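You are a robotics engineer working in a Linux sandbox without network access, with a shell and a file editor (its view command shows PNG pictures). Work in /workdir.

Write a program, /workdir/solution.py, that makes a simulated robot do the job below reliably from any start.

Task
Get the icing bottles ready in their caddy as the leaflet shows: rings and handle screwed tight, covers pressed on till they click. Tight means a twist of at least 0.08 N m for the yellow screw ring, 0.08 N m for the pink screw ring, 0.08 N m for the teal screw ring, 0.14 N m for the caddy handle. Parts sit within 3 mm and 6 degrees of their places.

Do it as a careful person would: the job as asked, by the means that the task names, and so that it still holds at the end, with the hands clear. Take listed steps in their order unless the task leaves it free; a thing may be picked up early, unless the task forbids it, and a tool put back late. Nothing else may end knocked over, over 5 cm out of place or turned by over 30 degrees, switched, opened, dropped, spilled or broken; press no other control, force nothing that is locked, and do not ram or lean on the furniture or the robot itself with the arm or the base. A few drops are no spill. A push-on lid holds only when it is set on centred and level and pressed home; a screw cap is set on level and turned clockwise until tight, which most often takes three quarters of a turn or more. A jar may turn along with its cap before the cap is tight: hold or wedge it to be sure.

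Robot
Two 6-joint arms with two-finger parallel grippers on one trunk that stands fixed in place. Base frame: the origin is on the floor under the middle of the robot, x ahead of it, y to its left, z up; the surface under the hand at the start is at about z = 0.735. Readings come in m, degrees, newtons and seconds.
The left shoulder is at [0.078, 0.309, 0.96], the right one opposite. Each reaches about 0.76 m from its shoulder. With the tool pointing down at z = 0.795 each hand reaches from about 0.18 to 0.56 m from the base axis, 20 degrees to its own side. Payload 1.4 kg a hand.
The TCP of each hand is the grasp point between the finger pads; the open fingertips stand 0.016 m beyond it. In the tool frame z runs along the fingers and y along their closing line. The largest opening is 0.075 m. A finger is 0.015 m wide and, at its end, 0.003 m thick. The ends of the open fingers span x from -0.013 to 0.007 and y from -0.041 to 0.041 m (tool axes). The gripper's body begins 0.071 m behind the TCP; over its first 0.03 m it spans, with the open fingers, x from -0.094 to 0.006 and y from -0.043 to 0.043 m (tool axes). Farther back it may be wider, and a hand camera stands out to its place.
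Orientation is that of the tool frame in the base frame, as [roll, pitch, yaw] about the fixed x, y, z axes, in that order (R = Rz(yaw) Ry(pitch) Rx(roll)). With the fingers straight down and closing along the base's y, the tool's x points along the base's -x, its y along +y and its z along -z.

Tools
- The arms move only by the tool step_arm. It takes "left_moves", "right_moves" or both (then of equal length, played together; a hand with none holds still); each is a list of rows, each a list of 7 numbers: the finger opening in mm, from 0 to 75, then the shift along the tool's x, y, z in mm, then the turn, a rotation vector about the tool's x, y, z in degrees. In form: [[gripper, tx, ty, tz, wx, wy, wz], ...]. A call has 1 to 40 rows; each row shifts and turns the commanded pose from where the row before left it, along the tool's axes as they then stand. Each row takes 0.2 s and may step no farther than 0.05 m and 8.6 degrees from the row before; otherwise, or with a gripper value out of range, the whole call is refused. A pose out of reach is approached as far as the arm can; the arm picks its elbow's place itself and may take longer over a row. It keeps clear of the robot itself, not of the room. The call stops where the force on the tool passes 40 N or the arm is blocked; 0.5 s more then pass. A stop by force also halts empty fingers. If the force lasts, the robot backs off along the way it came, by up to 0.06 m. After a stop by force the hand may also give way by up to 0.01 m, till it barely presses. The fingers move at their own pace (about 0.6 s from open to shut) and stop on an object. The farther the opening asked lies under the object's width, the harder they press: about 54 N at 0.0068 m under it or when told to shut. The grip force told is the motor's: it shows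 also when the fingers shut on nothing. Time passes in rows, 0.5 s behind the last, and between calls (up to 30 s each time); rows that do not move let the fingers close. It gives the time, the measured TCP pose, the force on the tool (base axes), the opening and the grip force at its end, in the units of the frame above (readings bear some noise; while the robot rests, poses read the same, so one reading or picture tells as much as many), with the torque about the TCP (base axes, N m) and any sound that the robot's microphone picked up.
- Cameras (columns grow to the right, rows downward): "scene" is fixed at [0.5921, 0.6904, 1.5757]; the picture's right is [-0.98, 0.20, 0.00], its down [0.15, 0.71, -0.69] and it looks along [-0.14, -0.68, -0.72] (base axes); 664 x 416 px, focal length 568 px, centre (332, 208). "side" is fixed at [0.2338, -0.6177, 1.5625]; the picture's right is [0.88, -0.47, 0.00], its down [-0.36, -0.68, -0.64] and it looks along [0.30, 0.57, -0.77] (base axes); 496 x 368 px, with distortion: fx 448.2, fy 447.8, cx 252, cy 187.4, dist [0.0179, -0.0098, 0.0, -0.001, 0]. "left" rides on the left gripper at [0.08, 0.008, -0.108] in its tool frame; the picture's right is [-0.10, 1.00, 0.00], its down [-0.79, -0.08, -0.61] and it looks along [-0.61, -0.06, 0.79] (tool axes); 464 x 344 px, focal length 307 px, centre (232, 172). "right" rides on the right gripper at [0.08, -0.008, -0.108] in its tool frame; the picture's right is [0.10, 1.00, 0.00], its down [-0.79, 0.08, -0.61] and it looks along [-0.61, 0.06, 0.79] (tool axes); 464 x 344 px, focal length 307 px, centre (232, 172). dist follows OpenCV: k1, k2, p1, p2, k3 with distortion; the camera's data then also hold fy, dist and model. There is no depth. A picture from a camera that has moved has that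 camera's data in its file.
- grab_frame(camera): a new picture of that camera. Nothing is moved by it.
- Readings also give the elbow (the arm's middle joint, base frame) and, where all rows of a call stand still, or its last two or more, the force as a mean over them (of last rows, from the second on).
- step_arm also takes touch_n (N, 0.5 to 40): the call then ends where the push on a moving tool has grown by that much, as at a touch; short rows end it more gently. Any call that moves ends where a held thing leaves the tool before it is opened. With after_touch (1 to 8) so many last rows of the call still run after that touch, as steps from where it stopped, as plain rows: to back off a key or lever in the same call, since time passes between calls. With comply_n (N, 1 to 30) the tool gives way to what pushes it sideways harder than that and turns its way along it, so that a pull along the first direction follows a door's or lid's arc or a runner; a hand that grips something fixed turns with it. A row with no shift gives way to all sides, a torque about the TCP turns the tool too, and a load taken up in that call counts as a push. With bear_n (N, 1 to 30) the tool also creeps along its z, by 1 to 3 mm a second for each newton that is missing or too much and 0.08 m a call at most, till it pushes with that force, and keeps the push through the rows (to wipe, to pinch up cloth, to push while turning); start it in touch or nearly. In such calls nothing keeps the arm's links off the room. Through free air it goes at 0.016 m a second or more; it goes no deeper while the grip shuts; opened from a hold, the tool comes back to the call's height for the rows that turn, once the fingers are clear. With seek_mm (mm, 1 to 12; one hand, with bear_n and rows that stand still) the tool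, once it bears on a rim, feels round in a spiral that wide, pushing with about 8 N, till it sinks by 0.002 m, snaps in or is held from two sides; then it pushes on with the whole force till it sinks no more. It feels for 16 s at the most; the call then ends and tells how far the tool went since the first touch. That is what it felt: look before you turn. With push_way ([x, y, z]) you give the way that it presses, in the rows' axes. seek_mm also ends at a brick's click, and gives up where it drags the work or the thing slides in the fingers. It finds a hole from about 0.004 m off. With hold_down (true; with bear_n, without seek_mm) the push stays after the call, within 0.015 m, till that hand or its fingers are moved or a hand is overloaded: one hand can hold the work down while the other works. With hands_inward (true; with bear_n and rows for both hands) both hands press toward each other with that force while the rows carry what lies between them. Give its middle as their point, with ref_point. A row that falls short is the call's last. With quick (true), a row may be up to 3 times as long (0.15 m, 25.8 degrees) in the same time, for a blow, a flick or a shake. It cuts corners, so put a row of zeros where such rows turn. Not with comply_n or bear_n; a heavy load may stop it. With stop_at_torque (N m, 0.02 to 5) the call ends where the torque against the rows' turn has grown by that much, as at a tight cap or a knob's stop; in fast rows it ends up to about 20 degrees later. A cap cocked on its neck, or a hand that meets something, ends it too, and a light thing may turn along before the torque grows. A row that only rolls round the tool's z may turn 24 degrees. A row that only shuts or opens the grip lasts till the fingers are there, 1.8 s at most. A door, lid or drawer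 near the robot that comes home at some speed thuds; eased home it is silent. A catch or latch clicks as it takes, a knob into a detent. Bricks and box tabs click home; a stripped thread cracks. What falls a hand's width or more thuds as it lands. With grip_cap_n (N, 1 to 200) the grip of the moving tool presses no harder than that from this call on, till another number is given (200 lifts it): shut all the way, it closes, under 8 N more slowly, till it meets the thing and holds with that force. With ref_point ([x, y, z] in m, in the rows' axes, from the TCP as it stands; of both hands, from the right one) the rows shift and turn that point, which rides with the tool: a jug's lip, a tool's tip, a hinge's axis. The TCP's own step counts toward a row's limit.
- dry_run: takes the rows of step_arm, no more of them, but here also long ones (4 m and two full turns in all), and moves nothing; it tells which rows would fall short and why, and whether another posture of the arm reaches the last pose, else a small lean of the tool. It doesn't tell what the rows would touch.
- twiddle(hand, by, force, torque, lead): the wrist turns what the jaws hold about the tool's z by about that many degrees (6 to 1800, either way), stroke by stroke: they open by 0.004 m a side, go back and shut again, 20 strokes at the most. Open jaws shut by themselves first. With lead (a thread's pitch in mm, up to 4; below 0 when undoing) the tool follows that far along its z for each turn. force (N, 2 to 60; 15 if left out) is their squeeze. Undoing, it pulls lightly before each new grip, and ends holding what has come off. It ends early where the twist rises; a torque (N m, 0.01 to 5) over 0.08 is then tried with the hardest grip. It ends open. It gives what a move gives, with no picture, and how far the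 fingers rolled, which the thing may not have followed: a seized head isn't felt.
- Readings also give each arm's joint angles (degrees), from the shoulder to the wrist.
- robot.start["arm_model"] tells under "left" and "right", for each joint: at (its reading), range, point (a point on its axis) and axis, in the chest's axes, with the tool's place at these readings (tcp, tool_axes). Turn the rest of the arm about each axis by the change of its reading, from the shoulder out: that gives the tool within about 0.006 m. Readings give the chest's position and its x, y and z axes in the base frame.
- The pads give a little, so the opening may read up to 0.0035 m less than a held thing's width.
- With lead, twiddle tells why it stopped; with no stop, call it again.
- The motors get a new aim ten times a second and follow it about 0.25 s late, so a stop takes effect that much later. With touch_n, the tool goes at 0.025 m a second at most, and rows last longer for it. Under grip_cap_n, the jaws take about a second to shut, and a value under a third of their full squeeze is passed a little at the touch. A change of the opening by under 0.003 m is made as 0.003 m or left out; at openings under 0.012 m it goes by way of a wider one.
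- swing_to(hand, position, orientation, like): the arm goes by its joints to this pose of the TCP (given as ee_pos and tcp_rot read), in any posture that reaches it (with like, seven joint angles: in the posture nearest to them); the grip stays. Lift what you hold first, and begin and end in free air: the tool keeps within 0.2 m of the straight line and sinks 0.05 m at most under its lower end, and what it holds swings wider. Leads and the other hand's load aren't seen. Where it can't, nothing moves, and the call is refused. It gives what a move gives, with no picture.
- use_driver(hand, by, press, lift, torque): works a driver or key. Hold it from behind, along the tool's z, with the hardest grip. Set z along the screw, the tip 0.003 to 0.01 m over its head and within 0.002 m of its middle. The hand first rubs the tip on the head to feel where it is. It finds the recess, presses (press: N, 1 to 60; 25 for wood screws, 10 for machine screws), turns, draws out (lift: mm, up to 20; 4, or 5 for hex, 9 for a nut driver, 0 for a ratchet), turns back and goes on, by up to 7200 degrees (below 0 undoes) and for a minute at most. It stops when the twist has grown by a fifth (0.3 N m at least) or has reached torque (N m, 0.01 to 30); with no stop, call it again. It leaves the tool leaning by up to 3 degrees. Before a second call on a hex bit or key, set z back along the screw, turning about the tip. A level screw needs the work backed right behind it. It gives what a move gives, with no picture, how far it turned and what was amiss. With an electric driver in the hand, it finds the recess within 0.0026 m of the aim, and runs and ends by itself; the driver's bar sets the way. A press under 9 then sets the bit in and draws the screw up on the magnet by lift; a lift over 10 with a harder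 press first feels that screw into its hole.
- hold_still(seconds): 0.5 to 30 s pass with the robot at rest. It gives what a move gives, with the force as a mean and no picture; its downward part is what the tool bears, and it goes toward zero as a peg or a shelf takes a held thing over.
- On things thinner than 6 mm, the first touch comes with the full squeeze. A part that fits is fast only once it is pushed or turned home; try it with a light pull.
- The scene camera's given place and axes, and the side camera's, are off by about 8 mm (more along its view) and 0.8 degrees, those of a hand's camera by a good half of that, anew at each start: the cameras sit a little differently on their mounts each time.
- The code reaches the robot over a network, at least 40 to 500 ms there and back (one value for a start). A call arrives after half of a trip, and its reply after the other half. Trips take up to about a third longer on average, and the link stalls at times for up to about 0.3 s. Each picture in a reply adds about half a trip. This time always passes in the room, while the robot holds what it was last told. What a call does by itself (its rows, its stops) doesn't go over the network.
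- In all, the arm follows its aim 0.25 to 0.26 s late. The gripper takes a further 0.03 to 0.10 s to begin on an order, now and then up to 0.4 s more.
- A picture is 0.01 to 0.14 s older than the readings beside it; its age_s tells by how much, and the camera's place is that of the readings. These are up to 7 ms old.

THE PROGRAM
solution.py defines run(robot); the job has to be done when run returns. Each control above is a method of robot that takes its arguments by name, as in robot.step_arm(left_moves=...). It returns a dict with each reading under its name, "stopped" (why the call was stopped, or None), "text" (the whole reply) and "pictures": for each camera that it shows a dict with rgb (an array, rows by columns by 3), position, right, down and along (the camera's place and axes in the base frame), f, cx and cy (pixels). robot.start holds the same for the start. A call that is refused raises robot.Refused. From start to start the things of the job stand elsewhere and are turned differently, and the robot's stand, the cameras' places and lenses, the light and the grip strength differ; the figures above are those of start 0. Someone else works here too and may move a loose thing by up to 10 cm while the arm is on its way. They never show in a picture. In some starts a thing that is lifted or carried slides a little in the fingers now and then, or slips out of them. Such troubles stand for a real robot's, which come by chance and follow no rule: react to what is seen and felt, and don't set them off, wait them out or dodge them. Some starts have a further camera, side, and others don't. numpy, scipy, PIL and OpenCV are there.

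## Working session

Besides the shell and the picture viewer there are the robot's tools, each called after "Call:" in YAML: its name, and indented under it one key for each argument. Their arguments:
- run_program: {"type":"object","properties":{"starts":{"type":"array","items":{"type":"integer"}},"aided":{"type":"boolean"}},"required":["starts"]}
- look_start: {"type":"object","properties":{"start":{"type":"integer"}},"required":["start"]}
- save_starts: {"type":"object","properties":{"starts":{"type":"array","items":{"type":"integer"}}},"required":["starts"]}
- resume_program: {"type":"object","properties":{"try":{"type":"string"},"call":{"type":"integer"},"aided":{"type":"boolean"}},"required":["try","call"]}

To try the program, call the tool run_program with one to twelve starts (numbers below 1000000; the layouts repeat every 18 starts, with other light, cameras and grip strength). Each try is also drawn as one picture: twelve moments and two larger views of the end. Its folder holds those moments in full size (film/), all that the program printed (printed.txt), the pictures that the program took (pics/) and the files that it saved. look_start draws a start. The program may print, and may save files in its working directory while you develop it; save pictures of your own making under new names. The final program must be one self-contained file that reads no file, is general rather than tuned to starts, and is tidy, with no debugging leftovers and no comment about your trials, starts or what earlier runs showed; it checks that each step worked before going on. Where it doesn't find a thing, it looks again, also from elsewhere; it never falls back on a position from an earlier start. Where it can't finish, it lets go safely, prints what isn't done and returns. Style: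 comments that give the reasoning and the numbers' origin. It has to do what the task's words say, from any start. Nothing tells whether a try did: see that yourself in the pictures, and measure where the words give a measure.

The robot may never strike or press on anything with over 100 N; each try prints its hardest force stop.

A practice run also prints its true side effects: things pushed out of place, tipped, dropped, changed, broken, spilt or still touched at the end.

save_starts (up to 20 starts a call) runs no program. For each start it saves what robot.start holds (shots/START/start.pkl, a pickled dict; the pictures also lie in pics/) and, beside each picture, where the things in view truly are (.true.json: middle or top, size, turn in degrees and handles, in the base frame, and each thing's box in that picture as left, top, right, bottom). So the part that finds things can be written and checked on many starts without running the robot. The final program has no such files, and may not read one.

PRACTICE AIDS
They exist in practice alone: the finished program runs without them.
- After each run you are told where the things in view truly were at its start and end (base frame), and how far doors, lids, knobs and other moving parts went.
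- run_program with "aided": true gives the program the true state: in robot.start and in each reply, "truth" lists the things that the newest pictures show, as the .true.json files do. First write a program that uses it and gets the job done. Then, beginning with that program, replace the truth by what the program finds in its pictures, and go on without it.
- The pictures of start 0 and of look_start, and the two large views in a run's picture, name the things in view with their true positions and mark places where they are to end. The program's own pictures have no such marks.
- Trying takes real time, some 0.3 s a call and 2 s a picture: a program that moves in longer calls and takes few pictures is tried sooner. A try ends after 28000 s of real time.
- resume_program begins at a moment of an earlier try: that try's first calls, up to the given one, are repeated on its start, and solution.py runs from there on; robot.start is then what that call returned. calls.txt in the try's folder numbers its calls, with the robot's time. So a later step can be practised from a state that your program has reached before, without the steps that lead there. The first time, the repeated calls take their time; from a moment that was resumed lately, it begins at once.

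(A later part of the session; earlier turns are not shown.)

```bash
cd /workdir && ls && cat mk.sh && wc -l src/*.py
```

```text
__pycache__
a1.py
a2.py
a3.py
a4.py
a5.py
a6.py
a7.py
a8.py
ck.py
crop.py
dev.py
fake.py
mk.sh
mont.py
old
p0.py
p1.py
p2.py
p3.py
p4.py
p5.py
p6.py
p7.py
p8.py
p9.py
pics
plot.py
r1.py
r2.py
r3.py
r4.py
r5.py
r6.py
r7.py
r8.py
replay.py
runs
s1.py
s2.py
s3.py
s4.py
sh.py
shots
solution.py
src
start0
t1.py
tmp
truths.py
zoom.py
#!/bin/sh
# mk.sh [dev files...]: builds solution.py
cd /workdir; cat src/[a-z]_*.py > solution.py; for f in "$@"; do cat src/$f.py >> solution.py; done; python3 -m py_compile solution.py && wc -l solution.py
   149 src/a_geo.py
   361 src/b_vis.py
   279 src/c_arm.py
   159 src/d_room.py
   119 src/e_parts.py
    85 src/exp3.py
    18 src/exp4.py
    10 src/exp5.py
    38 src/exp6.py
    59 src/exp7.py
    69 src/exp8.py
    90 src/f_find.py
   190 src/g_survey.py
    11 src/go.py
   196 src/h_plan.py
   391 src/i_work.py
   104 src/j_job.py
    63 src/spy.py
  2391 total
```

```bash
cd /workdir && cat src/a_geo.py src/c_arm.py
```

```text
import math
from contextlib import contextmanager

import cv2
import numpy as np
from scipy.spatial import ConvexHull
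from scipy.spatial.transform import Rotation

MM = 0.001
DEG = math.pi / 180
TABLE_Z = 0.735
UP = np.array([0.0, 0.0, 1.0])
X, Y, Z = 0, 1, 2


# ---------------------------------------------------------------- poses (4x4, also in stacks)

def unit(v):
    return np.asarray(v, float) / np.linalg.norm(v, axis=-1, keepdims=True)


def norm(v):
    return np.linalg.norm(v, axis=-1)


def wrap(angle, period=2 * math.pi):
    return (angle + period / 2) % period - period / 2


def shift(x=0, y=0, z=0):
    T = np.zeros(np.broadcast(x, y, z).shape + (4, 4)) + np.eye(4)
    T[..., X, 3], T[..., Y, 3], T[..., Z, 3] = x, y, z
    return T


def turn(axis, angle):
    T = np.zeros(np.shape(angle) + (4, 4)) + np.eye(4)
    i, j = (axis + 1) % 3, (axis + 2) % 3
    T[..., i, i] = T[..., j, j] = np.cos(angle)
    T[..., j, i] = np.sin(angle)
    T[..., i, j] = -T[..., j, i]
    return T


def nudge(step):
    """The pose for a shift and a rotation vector."""
    T = shift(*step[:3])
    T[:3, :3] = cv2.Rodrigues(np.asarray(step[3:], float))[0]
    return T


def step_of(T):
    """The shift and the rotation vector of a pose."""
    return np.concatenate([T[..., :3, 3], Rotation.from_matrix(T[..., :3, :3]).as_rotvec()], -1)


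def inv(T):
    return np.linalg.inv(T)


def apply(T, points):
    origin = T[..., :3, 3] if np.ndim(points) == 1 else T[..., None, :3, 3]
    return np.asarray(points) @ T[..., :3, :3].swapaxes(-1, -2) + origin


def grid(*axes):
    """Every combination of the given values, as one flat array per axis."""
    return [a.ravel() for a in np.meshgrid(*axes, indexing="ij")]


def bearing(v):
    return np.arctan2(v[..., Y], v[..., X])


TOOL_DOWN = turn(Y, math.pi)


def leaning(heading, lean):
    """The tool with its closing line level and its fingers leaning from straight down toward heading."""
    return turn(Z, heading) @ turn(Y, -np.asarray(lean)) @ TOOL_DOWN


# ---------------------------------------------------------------- the arms' kinematics

# Link sizes and joint ranges as robot.start["arm_model"] gives them.
UPPER, FORE, FORE_BEND = 0.264, math.hypot(0.245, 0.06), math.atan2(0.06, 0.245)
LOW = np.radians([-148, -88, 2, -88, 2, -118])
HIGH = np.radians([173, 118, 175, 88, 178, 118])
TURRET, SHOULDER, ELBOW, PITCH, SWING, ROLL = range(6)


class Chain:
    """An arm's six joints. side is 1 for the right arm and -1 for the left."""

    def __init__(self, side):
        self.side, self.base, self.zero = side, shift(0.06, -0.3 * side, 0.96), np.zeros(6)
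        self.tcp = np.array([-0.044, 0, -0.1663])

    def links(self, q):
        """The frames after each joint, and last the tool's."""
        s, q = self.side, q + self.zero
        frames = [self.base @ turn(Z, s * q[..., 0])]
        for link in (shift(0.02) @ turn(Y, q[..., 1]),
                     shift(0, 0, UPPER) @ turn(Y, q[..., 2] - math.pi / 2),
                     shift(0.245, 0, 0.06) @ turn(Y, q[..., 3] - math.pi / 2),
                     shift(0, 0, -0.074) @ turn(X, -s * (q[..., 4] - math.pi / 2)),
                     turn(Z, -s * q[..., 5]),
                     shift(*self.tcp) @ TOOL_DOWN):
            frames.append(frames[-1] @ link)
        return frames

    def fk(self, q):
        return self.links(q)[-1]

    def ik(self, T):
        """Joint angles for a tool pose, elbow up; NaN where it is out of reach."""
        T = inv(self.base) @ T
        w = apply(T, self.tcp)
        azimuth = bearing(w)
        M = turn(Z, -azimuth) @ T @ TOOL_DOWN
        pitch = np.arctan2(M[..., 0, 2], M[..., 2, 2])
        swing = -np.arcsin(np.clip(M[..., 1, 2], -1, 1))
        roll = np.arctan2(M[..., 1, 0], M[..., 1, 1])
        out, up = norm(w[..., :2]) - 0.02 + 0.074 * np.sin(pitch), w[..., Z] + 0.074 * np.cos(pitch)
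        c = (out ** 2 + up ** 2 - UPPER ** 2 - FORE ** 2) / (2 * UPPER * FORE)
        bend = np.arccos(np.where(np.abs(c) <= 1, c, np.nan))
        shoulder = np.arctan2(out, up) - np.arctan2(FORE * np.sin(bend), UPPER + FORE * np.cos(bend))
        elbow, s = bend + FORE_BEND, self.side
        q = [s * azimuth, shoulder, elbow, math.pi + pitch - shoulder - elbow, math.pi / 2 - s * swing, -s * roll]
        return np.stack(q, -1) - self.zero

    def twists(self, q):
        """Motion of the tool per radian of each joint: rows 0-2 the shift at the origin, rows 3-5 the turn."""
        frames, s = self.links(q), self.side
        axes = np.array([k * f[:3, i] for f, i, k in zip(frames, (Z, Y, Y, Y, X, Z), (s, 1, 1, 1, -s, -s))])
        return np.vstack([np.cross([f[:3, 3] for f in frames[:6]], axes).T, axes.T])

    def jacobian(self, q, point):
        """Shift of a point that rides on the tool (rows 0-2) and turn (rows 3-5), per radian of each joint."""
        twists = self.twists(q)
        return np.vstack([twists[:3] + np.cross(twists[3:].T, point).T, twists[3:]])


def joint_room(q):
    """How far the nearest joint is from its limit, or the elbow from straight (rad); below 0 if out of reach."""
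    room = np.minimum(np.minimum(q - LOW, HIGH - q).min(-1), (q[..., ELBOW] - FORE_BEND - 8 * DEG) / 2)
    return np.nan_to_num(room, nan=-1.0)


# ---------------------------------------------------------------- the hand

FULL_OPENING = 75 * MM
# The point between the pads (mm, tool axes) that is put on a part's axis: well inside the pads for a bottle, and
# 7 to 9 mm above the lowest corner of the fingers for things that are taken close over the table.
DEEP, SHALLOW, TIP = (-4, 0, 2), (0.5, 0, 9), (2, 0, 13)
PADS = np.multiply(SHALLOW, MM)
# A finger's outline as (x, thickness, z) in the tool's axes, mm, measured in the hand cameras' pictures.
FINGER_EDGE = [(-56.2, 2.7, -40), (-39.4, 1.55, -22), (-18, 0.1, 1.9), (-4.85, 0, 15.9), (6, 0, 16), (6, 2.8, 16),
               (6.1, 7.55, -11), (6.3, 23.25, -49)]
FINGER_TIP = [(x, t, z) for xs, thick, z in (((-5, 6), 2.8, 16), ((-29.5, 6), 7.6, -11)) for x in xs for t in (0, thick)]
FINGER_ROOT = FINGER_TIP[4:] + [(6.3, 23.5, -49), (-66, 2, -49)] + [(x, t, -72) for x in (-94, 6.3) for t in (0, 23.5)]
PALM = Piece([(x, y, z) for x in (-94, 7) for y in (-48, 48) for z in (-61, -100)], None)


def hand_shape(opening):
    shape = [PALM]
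    for s in (1, -1):
        edge, tip, root = ((np.array(points) + (0, opening / MM / 2, 0)) * (1, s, 1)
                           for points in (FINGER_EDGE[::s], FINGER_TIP, FINGER_ROOT))
        shape += [Piece(edge, "dark", line=True), Piece(tip, None), Piece(root, None)]
    return shape


def camera_mount(side):
    along = unit([-0.6093, 0.0595 * side, 0.7907])
    right = unit(np.cross(along, UP))
    T = shift(0.08, -0.008 * side, -0.108)
    T[:3, :3] = np.column_stack([right, np.cross(along, right), along])
    return T


# For keeping clear of things the hand is a set of balls (x, y, z, radius). A finger is filled row by row:
# (z, x of its back edge, thickness). The palm, wrist and camera are drawn a few mm larger than they are.
FINGER_BALLS = MM * np.array([
    (x, thick / 2, z, thick / 2)
    for z, back, thick in ((14.6, -5, 2.8), (9, -11.5, 4), (2, -18, 5.2), (-5, -24, 6.4), (-12, -30, 8), (-22, -39, 12),
                           (-35, -51, 17.5), (-49, -68, 23))
    for x in np.linspace(6 - thick / 2, back + thick / 2, math.ceil((6 - back - thick) / max(8.2, 1.2 * thick)) + 1)])
BODY_BALLS = MM * np.array(
    [(x, y, -81, 23) for x in (-74, -44, -14) for y in (-28, 0, 28)]
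    + [(x, y, z, 12) for x in (-84, -4) for y in (-38, 38) for z in (-71, -90)]
    + [(-44, 0, z, 36) for z in (-120, -155, -190)]
    + [(x, 0, -120, 14) for x in (10, 35, 60)] + [(87, y, -117, 14) for y in (-7, 7)])


def finger_balls(opening):
    return np.vstack([(FINGER_BALLS + (0, opening / 2, 0, 0)) * (1, s, 1, 1) for s in (1, -1)])


def carried(T, balls):
    points = apply(T, balls[:, :3])
    return np.concatenate([points, np.broadcast_to(balls[:, 3:], points.shape[:-1] + (1,))], -1)


def arm_balls(chain, q):
    """Balls that cover the arm from the elbow to the palm."""
    frames = chain.links(q)
    forearm = np.array([(x, 0, 0.06, 0.045) for x in (0.02, 0.08, 0.135, 0.19, 0.245)])
    wrist = np.array([(0, 0, -0.04, 0.04), (0, 0, -0.074, 0.04)])
    return np.concatenate([carried(frames[2], forearm), carried(frames[3], wrist), carried(frames[6], BODY_BALLS)], -2)


# ---------------------------------------------------------------- moving one arm

# Friction lets each joint rest anywhere within a band about its command, and a moving joint trails at the band's edge.
# The band's middle and half width, from commands set against readings: a constant part, and a part per N m of load.
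BAND_MIDDLE = np.radians([(0, -0.16, -0.12, -0.05, 0, 0), (0, -0.014, 0, 0.16, 0, 0)])
BAND = np.radians([(0.45, 0.51, 1.12, 1.13, 1.05, 0.84), (0, 0.128, 0, 0.29, 0, 0)])
STIFFNESS = np.array([80.0, 80, 80, 10, 10, 10])
# Behind the motor, whose angle is read, each link has some play and sags under its weight (rad per N m).
PLAY = np.radians([0.185, 0.08, 0.015, 0.04, 0.135, 0.08])
SAG = np.radians([0, 0.066, 0.083, 0.344, 0.14, 0])
LINK_WEIGHTS = ((1, 13.7, (0, 0, 0.13)), (2, 9.8, (0.12, 0, 0.05)), (3, 4.4, (0, 0, -0.05)), (4, 3.9, (0, 0, -0.01)),
                (5, 5.9, (-0.005, 0, -0.08)))
ROW_SHIFT, ROW_TURN = 45 * MM, 8.2 * DEG


def weight_torques(chain, q):
    frames, twists = chain.links(q), chain.twists(q)
    torque = np.zeros(6)
    for k, weight, centre in LINK_WEIGHTS:
        torque[:k + 1] += (twists.T @ np.r_[-UP, np.cross(apply(frames[k], centre), -UP)])[:k + 1] * weight
    return torque


def stretch(chain, q):
    """How far the wrist is from the arm's upright axis, in units of 0.33 m."""
    return norm((chain.links(q)[3] - chain.base)[..., :2, 3]) / 0.33


def paced(chain, path, speed=1.0):
    """One posture a row along a path, starting gently and ending slowly so that no joint coasts past its aim."""
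    frames = chain.links(path)
    steps = step_of(inv(frames[6][:-1]) @ frames[6][1:])
    joint_steps = np.abs(np.diff(path, axis=0)) / (10 * DEG)
    # A stretched arm has more inertia and swings on after a stop, so its big joints go slower.
    big = np.maximum(norm(np.diff(frames[3][:, :3, 3], axis=0)) / ROW_SHIFT, joint_steps[:, :PITCH].max(1) / 1.5)
    rows = np.max([norm(steps[:, :3]) / ROW_SHIFT, norm(steps[:, 3:]) / ROW_TURN, joint_steps.max(1),
                   big * stretch(chain, path[1:]) ** 2 * min(1, 1.5 * speed)], 0)
    run = np.r_[0, np.cumsum(rows + 1e-9)]
    for n in range(1, 400):
        k = np.arange(n)
        strides = np.minimum(0.9 * speed, np.minimum(0.3 * 2.0 ** np.minimum(k, 9), 0.04 * 2.3 ** np.minimum(k[::-1], 9)))
        if strides.sum() >= run[-1]:
            break
    at = np.cumsum(strides) / strides.sum() * run[-1]
    return np.column_stack([np.interp(at, run, joint) for joint in path.T])


class Arm:
    """One arm, steered joint by joint. q and T are the posture and the tool's pose as they truly are, not as read."""

    def __init__(self, robot, hand, side):
        self.robot, self.hand, self.side = robot, hand, side
        self.chain, self.plain = TrueChain(side), Chain(side)
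        self.camera, self.gain = Frame(camera_mount(side), mm=(3, 3, 6), deg=0.4), np.ones(3)
        self.play, self.more_lag = np.zeros(6), np.zeros((2, 6))
        self.opening, self.load, self.load_width, self.sure = FULL_OPENING, None, 0.0, False
        self.take_in(robot.start, np.eye(4))
        self.command = self.plain.fk(self.read)

    def take_in(self, reply, fix, reversal=None):
        """Note a reply. fix: what pictures added to the tool's pose. reversal: reading and play where joints last turned back."""
        self.reply, self.width = reply, reply[self.hand + "_width"]
        T = shift(*reply[self.hand + "_ee_pos"])
        T[:3, :3] = Rotation.from_euler("xyz", reply[self.hand + "_tcp_rot"], degrees=True).as_matrix()
        self.read = self.plain.ik(T)
        if reversal is not None:
            self.play = np.clip(reversal[1] - (self.read - reversal[0]), -PLAY, PLAY)
        self.q = self.read + self.play + SAG * weight_torques(self.plain, self.read)
        self.tool = Frame(fix, Posture(self.chain, self.q), hand_shape(self.width), mm=1.0, deg=0.15)
        if self.load:
            self.load.parent.parent = self.tool

    @property
    def T(self):
        return self.tool.T

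    @property
    def in_hand(self):
        return self.load.parent.local @ self.load.local

    @property
    def force(self):
        return np.array(self.reply[self.hand + "_contact_force"])

    def send(self, goals, **options):
        """Command tool poses, one a row. Rows are relative and the robot rounds them, so their rounded sum is kept."""
        rows = []
        for goal in goals:
            step = step_of(inv(self.command) @ goal)
            for left in range(max(1, math.ceil(max(norm(step[:3]) / 0.049, norm(step[3:]) / (8.5 * DEG)))), 0, -1):
                step = step_of(inv(self.command) @ goal) / left
                row = np.r_[(step[:3] / MM).round(1), (step[3:] / DEG).round(2)]
                rows.append([self.opening / MM] + row.tolist())
                self.command = self.command @ nudge(row * np.repeat([MM, DEG], 3))
        for first in range(0, len(rows), 40):
            reply = self.robot.step_arm(**{self.hand + "_moves": rows[first:first + 40]}, **options)
            self.stopped = bool(reply["stopped"]) or "out of reach" in reply["text"]
            if self.stopped:
                break
        return reply

    def finish(self, reply, reversal):
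        self.take_in(reply, self.tool.local, reversal)
        if self.stopped:
            # The robot has moved the command to about where the tool is; the next swing makes it exact again.
            self.command, self.sure = self.plain.fk(self.read), False

    def drive(self, postures, bear=0.0, learn=False, **options):
        """Go through postures, one a row, each joint commanded ahead by its lag. Returns whether nothing stopped it.

        bear is a downward force (N), for all rows or for each. With learn, what each joint ends short by is added to its lag.
        """
        q, read, play, way = self.q, self.read, self.play, np.zeros(6)
        reversal, commands = np.array([read, play]), []
        point = apply(inv(self.T), self.load.middle) if self.load else PADS
        lifts = (self.load.weight if self.load else 0) - np.broadcast_to(bear, len(postures))
        for goal, lift in zip(postures, lifts):
            # Starting or reversing a joint costs more error than a thirtieth of a degree gains.
            asked = ((goal - q) * way > 0) | (np.abs(goal - q) > 0.03 * DEG)
            new_way = np.where(asked, np.sign(goal - q), way)
            reversal = np.where(new_way != way, [read, play], reversal)
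            way, q, play = new_way, np.where(asked, goal, q), np.where(asked, -PLAY * new_way, play)
            torque = weight_torques(self.plain, q)
            read = q - SAG * torque - play
            middle = read + BAND_MIDDLE[0] + BAND_MIDDLE[1] * torque
            middle += lift * self.plain.jacobian(q, apply(self.plain.fk(q), point))[Z] / STIFFNESS
            lag = way * (BAND[0] + BAND[1] * np.abs(torque)) + ((way < 0) * self.more_lag[0] + (way > 0) * self.more_lag[1])
            commands.append(middle + lag)
        # Left at the edge of its band a joint slips on by fits, so the command ends well inside it.
        commands = np.clip(commands + [middle + 0.3 * lag] * 2, LOW + DEG, HIGH - DEG)
        commands[:, ELBOW] = np.maximum(commands[:, ELBOW], FORE_BEND + 3 * DEG)
        self.finish(self.send(self.plain.fk(commands), **options), reversal)
        if learn and not self.stopped:
            self.more_lag += np.clip(read - self.read, -0.6 * DEG, 0.6 * DEG) * np.array([way < 0, way > 0])
        return not self.stopped

    def swing(self, q):
        """Go to a posture in free air by an absolute command, after which the commanded pose is known exactly."""
        T = self.plain.fk(q)
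        orientation = Rotation.from_matrix(T[:3, :3]).as_euler("xyz", degrees=True)
        reply = self.robot.swing_to(hand=self.hand, position=T[:3, 3].tolist(), orientation=orientation.tolist(),
                                    like=np.degrees(np.insert(q, 2, 0)).tolist())
        self.command, self.sure, self.stopped = T, True, bool(reply["stopped"])
        self.finish(reply, (self.read, self.play))

    def joints_for(self, T):
        return self.chain.ik(T @ inv(self.tool.local))

    def go(self, poses, speed, **options):
        """Take the tool straight from pose to pose, or as far as the arm reaches."""
        path = [self.T]
        for T in np.reshape(poses, (-1, 4, 4)):
            step = step_of(inv(path[-1]) @ T)
            n = math.ceil(max(norm(step[:3]) / (10 * MM), norm(step[3:]) / (3 * DEG), 1))
            path += [path[-1] @ nudge(step * k / n) for k in range(1, n + 1)]
        path = self.joints_for(np.array(path))
        path = path[np.cumsum(np.isnan(path).any(1)) == 0]
        return len(path) > 1 and self.drive(paced(self.chain, path, speed), **options)

    def press(self, force):
        """Bear down on what is between the pads, gradually, and ease off again."""
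        ramp_up = np.linspace(0, force, 2 + math.ceil(force / 4))[1:]
        forces = np.r_[ramp_up, force, force, ramp_up[::-1], 0]
        return self.drive([self.q] * len(forces), forces)

    def plan_drop(self, goal, point):
        """The turn of each joint that takes a point on the tool to where the goal has it, by shoulder and wrist alone."""
        joints, q = [SHOULDER, PITCH, SWING, ROLL], self.q.copy()
        for _ in range(3):
            T = self.chain.fk(q) @ self.tool.local
            miss = np.r_[apply(goal, point) - apply(T, point), step_of(goal @ inv(T))[5]]
            q[joints] += np.linalg.solve(self.chain.jacobian(q, apply(T, point))[np.ix_([0, 1, 2, 5], joints)], miss)
        return q - self.q

    def line_up(self, goal, point, tolerance):
        """Set the wrist so that lowering the shoulder alone will take a point on the tool to its goal.

        The big joints move in jumps worth some millimetres. The wrist's land within 0.1 degree after a short run-up.
        """
        way = np.zeros(6)
        for _ in range(6):
            change = self.plan_drop(goal, point) * (np.arange(6) >= PITCH)
            lever = norm(self.chain.jacobian(self.q, apply(self.T, point))[:2].T)
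            change *= np.abs(change) * np.maximum(lever, 0.04) > tolerance
            if not change.any():
                return True
            way = np.where(way == 0, np.sign(change), way)
            back = np.where(change == 0, 0, way * np.minimum(way * change - DEG, 0))
            run_up = [back / 2, back, back] * bool(back.any())
            ease = [back + (change - back) * k for k in (0.04, 0.4, 0.75, 0.92, 1)]
            if not self.drive(self.q + np.array(run_up + ease), learn=True):
                break
        return False

    def drop(self, goal, point, **options):
        """Lower the shoulder alone until the point is level with its goal."""
        change = self.plan_drop(goal, point) * (np.arange(6) == SHOULDER)
        return self.drive(paced(self.chain, self.q + np.array([0 * change, change]), 0.1), **options)

    def settle(self):
        """Wait until the arm has stopped swinging."""
        for _ in range(4):
            before = self.T
            self.take_in(self.robot.hold_still(seconds=0.5), self.tool.local, (self.read, self.play))
            if norm((self.T - before)[:3, 3]) < 0.5 * MM:
                break

    def set_fingers(self, opening, **options):
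        self.opening = opening
        self.finish(self.send([self.command] * 3, **options), (self.read, self.play))

    def snap(self):
        data = self.robot.grab_frame(camera=self.hand)["pictures"][self.hand]
        return Picture(data, Rider(self.camera, self.tool), [self.tool], self.gain)
```

```bash
cd /workdir && cat src/b_vis.py
```

```text
# ---------------------------------------------------------------- shapes, frames and fitting them to pictures

class Piece:
    """A bit of a part (corners in mm): a convex solid, a flat rim that faces one way, or an open line.

    look tells what lies inside its outline: "any", "dark" (darker than outside), a colour, or None if it only hides.
    """

    def __init__(self, corners, look, facing=None, line=False):
        self.corners, self.look, self.facing, self.line = np.asarray(corners, float) * MM, look, facing, line
        self.middle = self.corners.mean(0)
        self.radius = norm(self.corners - self.middle).max()
        solid = facing is None and not line
        self.planes = np.unique(ConvexHull(self.corners).equations.round(5), axis=0) if solid else None


def lathe(profile, n=32, at=(0, 0)):
    angles = np.arange(n) * 2 * math.pi / n
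    return [(at[0] + r * math.cos(a), at[1] + r * math.sin(a), z) for r, z in profile for a in angles]


def octagons(profile, at=(0, 0)):
    return [(at[0] + sx * a, at[1] + sy * b, z) for half, cut, z in profile for sx in (-1, 1) for sy in (-1, 1)
            for a, b in ((half, half - cut), (half - cut, half))]


def twists_of(T):
    R = T[:3, :3]
    return np.block([[R, np.cross(T[:3, 3], R.T).T], [np.zeros((3, 3)), R]])


class Frame:
    """A pose relative to a parent, and how far it may be off."""

    def __init__(self, local, parent=None, shape=(), mm=0, deg=0):
        self.local, self.parent, self.shape = local, parent, shape
        self.expect(mm, deg)

    def expect(self, mm=0, deg=0):
        """Let fits move the frame by about so much, along and about its own axes, from where it is now."""
        self.prior = self.local
        self.sigma = np.r_[np.broadcast_to(mm, 3) * MM, np.broadcast_to(deg, 3) * DEG]

    @property
    def T(self):
        return self.local if self.parent is None else self.parent.T @ self.local

    def unknowns(self):
        """What can move this frame, each with the motion (shift at the origin, turn) that its six numbers give."""
        return (self.parent.unknowns() if self.parent else []) + ([(self, twists_of(self.T))] if self.sigma.any() else [])

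    def offset(self):
        return step_of(inv(self.prior) @ self.local)

    def correct(self, step):
        self.local = self.local @ nudge(step)


@contextmanager
def held_fast(frames):
    """Keep fits from moving these frames for a while."""
    saved = [(frame, frame.sigma) for frame in frames]
    for frame, _ in saved:
        frame.sigma = np.zeros(6)
    try:
        yield
    finally:
        for frame, sigma in saved:
            frame.sigma = sigma


class Rider:
    """A frame as it rode on its parent at one moment; all riders of a frame share its relative pose."""

    def __init__(self, frame, parent):
        self.frame, self.parent, self.shape = frame, parent, frame.shape

    @property
    def T(self):
        return self.parent.T @ self.frame.local

    def unknowns(self):
        return self.parent.unknowns() + ([(self.frame, twists_of(self.T))] if self.frame.sigma.any() else [])


class TrueChain(Chain):
    """An arm as it truly stands: each joint is some degrees off its reading, by an amount that fits can find.

    Pictures of known places show the tool's position to be read rightly in one posture, with the hand pointing down
    ahead of the shoulder, whatever these amounts are. So they come with a shift of the whole arm that cancels them there.
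    """

    def __init__(self, side):
        super().__init__(side)
        self.plain, self.sigma = Chain(side), np.zeros(6)
        self.tcp = self.tcp + (0, 0, 2.7 * MM)
        self.stand = self.base @ nudge([1.3 * MM, 0, -1.6 * MM, -0.12 * DEG * side, -0.87 * DEG, 0])
        self.gauge = shift(0.393, -0.291 * side, 0.97) @ TOOL_DOWN
        self.gauge_q = self.plain.ik(self.gauge)
        self.correct(np.zeros(6))

    def offset(self):
        return self.zero

    def correct(self, step):
        self.zero = self.zero + step
        error = self.plain.fk(self.gauge_q + self.zero)[:3, 3] - self.gauge[:3, 3]
        self.base = shift(*-error) @ self.stand
        self.base_shift = -self.plain.jacobian(self.gauge_q, self.gauge[:3, 3]) * np.repeat([1, 0], 3)[:, None]


class Posture:
    """The tool's pose at given joint angles; it can be a frame's parent."""

    def __init__(self, chain, q):
        self.chain, self.q, self.zero = chain, q, None

    @property
    def T(self):
        if self.zero is not self.chain.zero:
            self.zero, self.tool = self.chain.zero, self.chain.fk(self.q)
        return self.tool

    def unknowns(self):
        return [(self.chain, self.chain.twists(self.q) + self.chain.base_shift)] if self.chain.sigma.any() else []


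# Colours are told by a = ln(red/green), b = ln(green/blue), by how red a wood is (a - 0.71 b) and by ln(brightness), once
# the picture is balanced so that the table reads TABLE_COLOUR. The ranges enclose pixels sampled from each material.
TABLE_COLOUR = np.array([200.0, 165.0, 115.0])
ANY = (-9, 9)
COLOURS = {
    "table": ((0.06, 0.3), (0.235, 0.5), (-0.15, -0.005), (4.6, 9)),
    "brown": ((0.15, 0.45), (0.16, 0.5), (0, 0.2), (3.4, 5.35)),
    "yellow": ((-0.05, 0.32), (0.6, 9), ANY, (4, 9)),
    "pink": ((0.28, 9), (-0.2, 0.19), (0.2, 9), (4.3, 9)),
    "teal": ((-9, -0.25), (-0.02, 0.4), ANY, (3.6, 9)),
    "blue": ((-9, -0.12), (-0.6, -0.06), ANY, (3.4, 9)),
    "white": ((-0.08, 0.11), (-0.08, 0.19), ANY, (4.75, 9)),
    "grey": ((-0.1, 0.2), (-0.12, 0.255), ANY, (4.1, 9)),
}


def ramp(value, low, high):
    return np.clip((value - low) / (high - low), 0, 1)


def tones(rgb):
    red, green, blue = np.moveaxis(np.log(rgb + 8), -1, 0)
    return red - green, green - blue, red - 1.71 * green + 0.71 * blue, np.maximum(np.maximum(red, green), blue)


def likeness(tone, look):
    like = 1.0
    for value, (low, high), soft in zip(tone, COLOURS[look], (0.03, 0.03, 0.02, 0.12)):
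        like = like * ramp(np.minimum(value - low, high - value), -soft, soft)
    return like


def white_balance(pictures):
    """The gains that give the table, the commonest bright orange in the pictures, its known hue."""
    rgb = np.vstack([pic.rgb[::4, ::4].reshape(-1, 3) for pic in pictures]).astype(np.float32)
    a, b, _, bright = tones(rgb)
    wood = (np.abs(a - 0.18) < 0.13) & (np.abs(b - 0.35) < 0.14) & (bright > 5.05) & (rgb.max(1) < 250)
    gain = TABLE_COLOUR / np.median(rgb[wood], 0) if wood.sum() > 500 else np.ones(3)
    return gain / gain.mean()


class Picture:
    def __init__(self, data, frame, hiders=(), gain=(1, 1, 1)):
        self.frame, self.hiders, self.gain, self.maps = frame, list(hiders), np.float32(gain), {}
        self.f = data["f"]
        self.centre = np.array([data["cx"], data["cy"]]) - 0.5
        self.rgb = cv2.GaussianBlur(np.asarray(data["rgb"], np.uint8), (0, 0), 0.6)
        self.size = np.array(self.rgb.shape[1::-1])

    def map(self, look):
        """For each pixel, 0 to 255: how much it is of a colour, an "edge", or a dark "spot"."""
        if look not in self.maps:
            rgb = self.rgb * self.gain
            shade = np.log(rgb.mean(2) + 25)
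            if look == "edge":
                like = ramp(np.hypot(*np.gradient(cv2.GaussianBlur(shade, (0, 0), 1.0))), 0.015, 0.09)
            elif look == "spot":
                like = ramp(cv2.morphologyEx(shade, cv2.MORPH_BLACKHAT, np.ones((11, 11))), 0.12, 0.36)
            else:
                like = likeness(tones(cv2.GaussianBlur(rgb, (0, 0), 0.6)), look)
            self.maps[look] = (255 * like).astype(np.uint8)
        return self.maps[look]

    @property
    def eye(self):
        return self.frame.T[:3, 3]

    def project(self, points):
        Q = apply(inv(self.frame.T), points)
        return Q[..., :2] / np.maximum(Q[..., 2:], MM) * self.f + self.centre, Q[..., 2]

    def ray(self, uv):
        xy = (np.asarray(uv, float) - self.centre) / self.f
        return np.concatenate([xy, np.ones(xy.shape[:-1] + (1,))], -1) @ self.frame.T[:3, :3].T

    def on_level(self, uv, z):
        way = self.ray(uv)
        return self.eye + way * ((z - self.eye[Z]) / way[..., Z:])

    def sample(self, uv):
        return pick(self.rgb, uv) * self.gain


def pick(image, uv):
    """The image's values at any array of places. OpenCV takes them in rows of limited length."""
    flat = uv.reshape(-1, 2).astype(np.float32)
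    rows = np.pad(flat, ((0, -len(flat) % 256 or 256), (0, 0))).reshape(-1, 256, 2)
    values = cv2.remap(image, rows, None, cv2.INTER_LINEAR, borderMode=cv2.BORDER_REPLICATE)
    return values.reshape((-1,) + image.shape[2:])[:len(flat)].reshape(uv.shape[:-1] + image.shape[2:]).astype(np.float32)


def hidden_by(piece, eye, points, grow):
    """Which of the sight lines from the eye to the points (in the piece's frame) pass through the piece."""
    length = norm(points - eye)
    way = (points - eye) / length[:, None]
    along = np.clip(way @ (piece.middle - eye), 0, length)
    near = norm(eye + way * along[:, None] - piece.middle) < piece.radius + grow
    hidden = np.zeros(len(points), bool)
    if near.any():
        normals = piece.planes[:, :3]
        slope = way[near] @ normals.T
        cut = (grow - normals @ eye - piece.planes[:, 3]) / np.where(np.abs(slope) < 1e-9, 1e-9, slope)
        enter = np.where(slope < 0, cut, 0).max(1).clip(0)
        leave = np.where(slope >= 0, cut, np.inf).min(1)
        hidden[near] = enter < np.minimum(leave, length[near] - MM - 3 * max(grow, 0))
    return hidden


def in_sight(pic, points, others):
    """Which points lie in the picture with none of the other bodies before them."""
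    uv, depth = pic.project(points)
    keep = (depth > 0.01) & (uv > 3).all(1) & (uv < pic.size - 4).all(1)
    camera = pic.eye
    for other in others:
        into = inv(other.T)
        eye = apply(into, camera)
        for piece in other.shape:
            if piece.planes is not None and keep.any():
                keep[keep] = ~hidden_by(piece, eye, apply(into, points[keep]), 1.2 * MM)
    return keep


def outline(pic, body, others=(), spacing=2.0):
    """Visible outline points of a body in its own frame, their outward normals in the picture, their piece numbers."""
    T = body.T
    eye = apply(inv(T), pic.eye)
    P, N, K = [np.zeros((0, 3))], [np.zeros((0, 2))], [np.zeros(0, int)]
    for k, piece in enumerate(body.shape):
        if piece.look is None or piece.facing is not None and unit(eye - piece.middle) @ piece.facing < 0.15:
            continue
        uv, depth = pic.project(apply(T, piece.corners))
        if depth.min() < 0.01 or (uv.max(0) < 0).any() or (uv.min(0) > pic.size).any():
            continue
        if piece.line:
            a = np.arange(len(uv) - 1)
            b = a + 1
        else:
            a = cv2.convexHull(uv.astype(np.float32), returnPoints=False).ravel()
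            b = np.roll(a, -1)
        edge = uv[b] - uv[a]
        length = norm(edge) + 1e-9
        run = np.r_[0, np.cumsum(length)]
        s = np.arange(spacing / 2, run[-1], max(spacing, run[-1] / 160))
        i = np.searchsorted(run, s) - 1
        t = ((s - run[i]) / length[i])[:, None]
        t = t * depth[a[i], None] / (t * depth[a[i], None] + (1 - t) * depth[b[i], None])
        points = piece.corners[a[i]] * (1 - t) + piece.corners[b[i]] * t
        seen = np.ones(len(s), bool)
        # A rim lies in its body's surface, so it is tested a little above that.
        probe = points if piece.facing is None else points + piece.facing * 1.5 * MM
        for own in body.shape:
            if own is not piece and own.planes is not None and not piece.line:
                seen &= ~hidden_by(own, eye, probe, -0.1 * MM)
        P.append(points[seen])
        N.append((np.column_stack([edge[i, 1], -edge[i, 0]]) / length[i, None])[seen])
        K.append(np.full(seen.sum(), k))
    P, N, K = np.vstack(P), np.vstack(N), np.concatenate(K)
    keep = in_sight(pic, apply(T, P), [other for other in list(others) + pic.hiders if other is not body])
    return P[keep], N[keep], K[keep]


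def edges_near(pic, body, uv, N, K, reach):
    """Along each outline normal, in half pixels: where the picture has edges, and how much each is like the part's."""
    s = np.arange(-reach - 2.5, reach + 2.6, 0.5)
    line = uv[:, None] + N[:, None] * s[None, :, None]
    across = np.column_stack([N[:, 1], -N[:, 0]])[:, None]
    colour = sum(pic.sample(line + across * k) for k in (-1, 0, 1)) / 3
    change = (colour[:, 2:] - colour[:, :-2])[:, 4:-4]
    slope = norm(change)
    contrast = slope / (colour.mean(2)[:, 5:-5] + 40)
    # Wood grain and noise stay under a contrast of about 0.07.
    weight = contrast ** 2 / (contrast ** 2 + 0.07 ** 2) * (0.7 + 0.5 * np.minimum(contrast, 0.6))
    looks = np.array([piece.look for piece in body.shape])[K]
    for look in set(looks):
        rows = looks == look
        if look == "dark":
            weight[rows] *= change[rows].sum(2) > 0
        elif look != "any":
            like = likeness(tones(colour[rows]), look)
            weight[rows] *= 0.1 + 0.9 * np.clip(like[:, :-10] - 0.8 * like[:, 10:], 0, 1)
    before, here, after = slope[:, :-2], slope[:, 1:-1], slope[:, 2:]
    fraction = np.clip(0.5 * (before - after) / np.minimum(before - 2 * here + after, -1e-9), -1, 1)
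    return s[6:-6] + 0.5 * fraction, ((here >= before) & (here > after)) * weight[:, 1:-1]


def fit(pairs, others=(), reaches=(10, 6, 3, 2)):
    """Move all uncertain frames until each (picture, body) outline lies on the picture's edges.

    Edges are looked for within each reach (pixels) in turn. Returns for each pair how well each point is borne out, 0 to 1.
    """
    index = {}
    for pic, body in pairs:
        for unknown, _ in pic.frame.unknowns() + body.unknowns():
            index.setdefault(unknown, 6 * len(index))
    sigma = np.concatenate([np.zeros(0)] + [unknown.sigma for unknown in index])
    support = [np.zeros(0)] * len(pairs)
    for reach in reaches:
        seen = []
        for i, (pic, body) in enumerate(pairs):
            P, N, K = outline(pic, body, others)
            support[i] = np.zeros(0)
            if len(P) >= 3:
                uv = pic.project(apply(body.T, P))[0]
                seen.append((i, P, N, uv) + edges_near(pic, body, uv, N, K, reach + 1))
        for width in np.maximum(reach * np.array([0.6, 0.4, 0.3]), 0.6):
            H, pulls = np.eye(len(sigma)), np.zeros(len(sigma))
            for i, P, N, first_uv, at, score in seen:
                pic, body = pairs[i]
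                points = apply(body.T, P)
                uv, depth = pic.project(points)
                miss = at - ((uv - first_uv) * N).sum(1)[:, None]
                like = score / (1 + (miss / width) ** 2) ** 2
                best = np.arange(len(like)), like.argmax(1)
                support[i] = like[best]
                rate = np.column_stack([N, -(N * (uv - pic.centre)).sum(1) / pic.f]) * (pic.f / depth)[:, None]
                rate = rate @ pic.frame.T[:3, :3].T
                rate = np.hstack([rate, np.cross(points, rate)])
                moves = np.zeros((6, len(sigma)))
                for sign, frame in ((1, body), (-1, pic.frame)):
                    for unknown, twists in frame.unknowns():
                        moves[:, index[unknown]:index[unknown] + 6] += sign * twists
                moves *= sigma
                # Neighbouring points share their errors, so four of them count as one.
                weight = support[i] / (4 * max(0.6, width / 2) ** 2)
                H += moves.T @ (rate.T @ (rate * weight[:, None])) @ moves
                pulls += moves.T @ (rate.T @ (weight * miss[best]))
            if index:
                off = np.concatenate([unknown.offset() for unknown in index]) / np.where(sigma > 0, sigma, np.inf)
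                step = np.linalg.solve(H, pulls - off) * sigma
                for unknown, k in index.items():
                    unknown.correct(step[k:k + 6])
    return support
```

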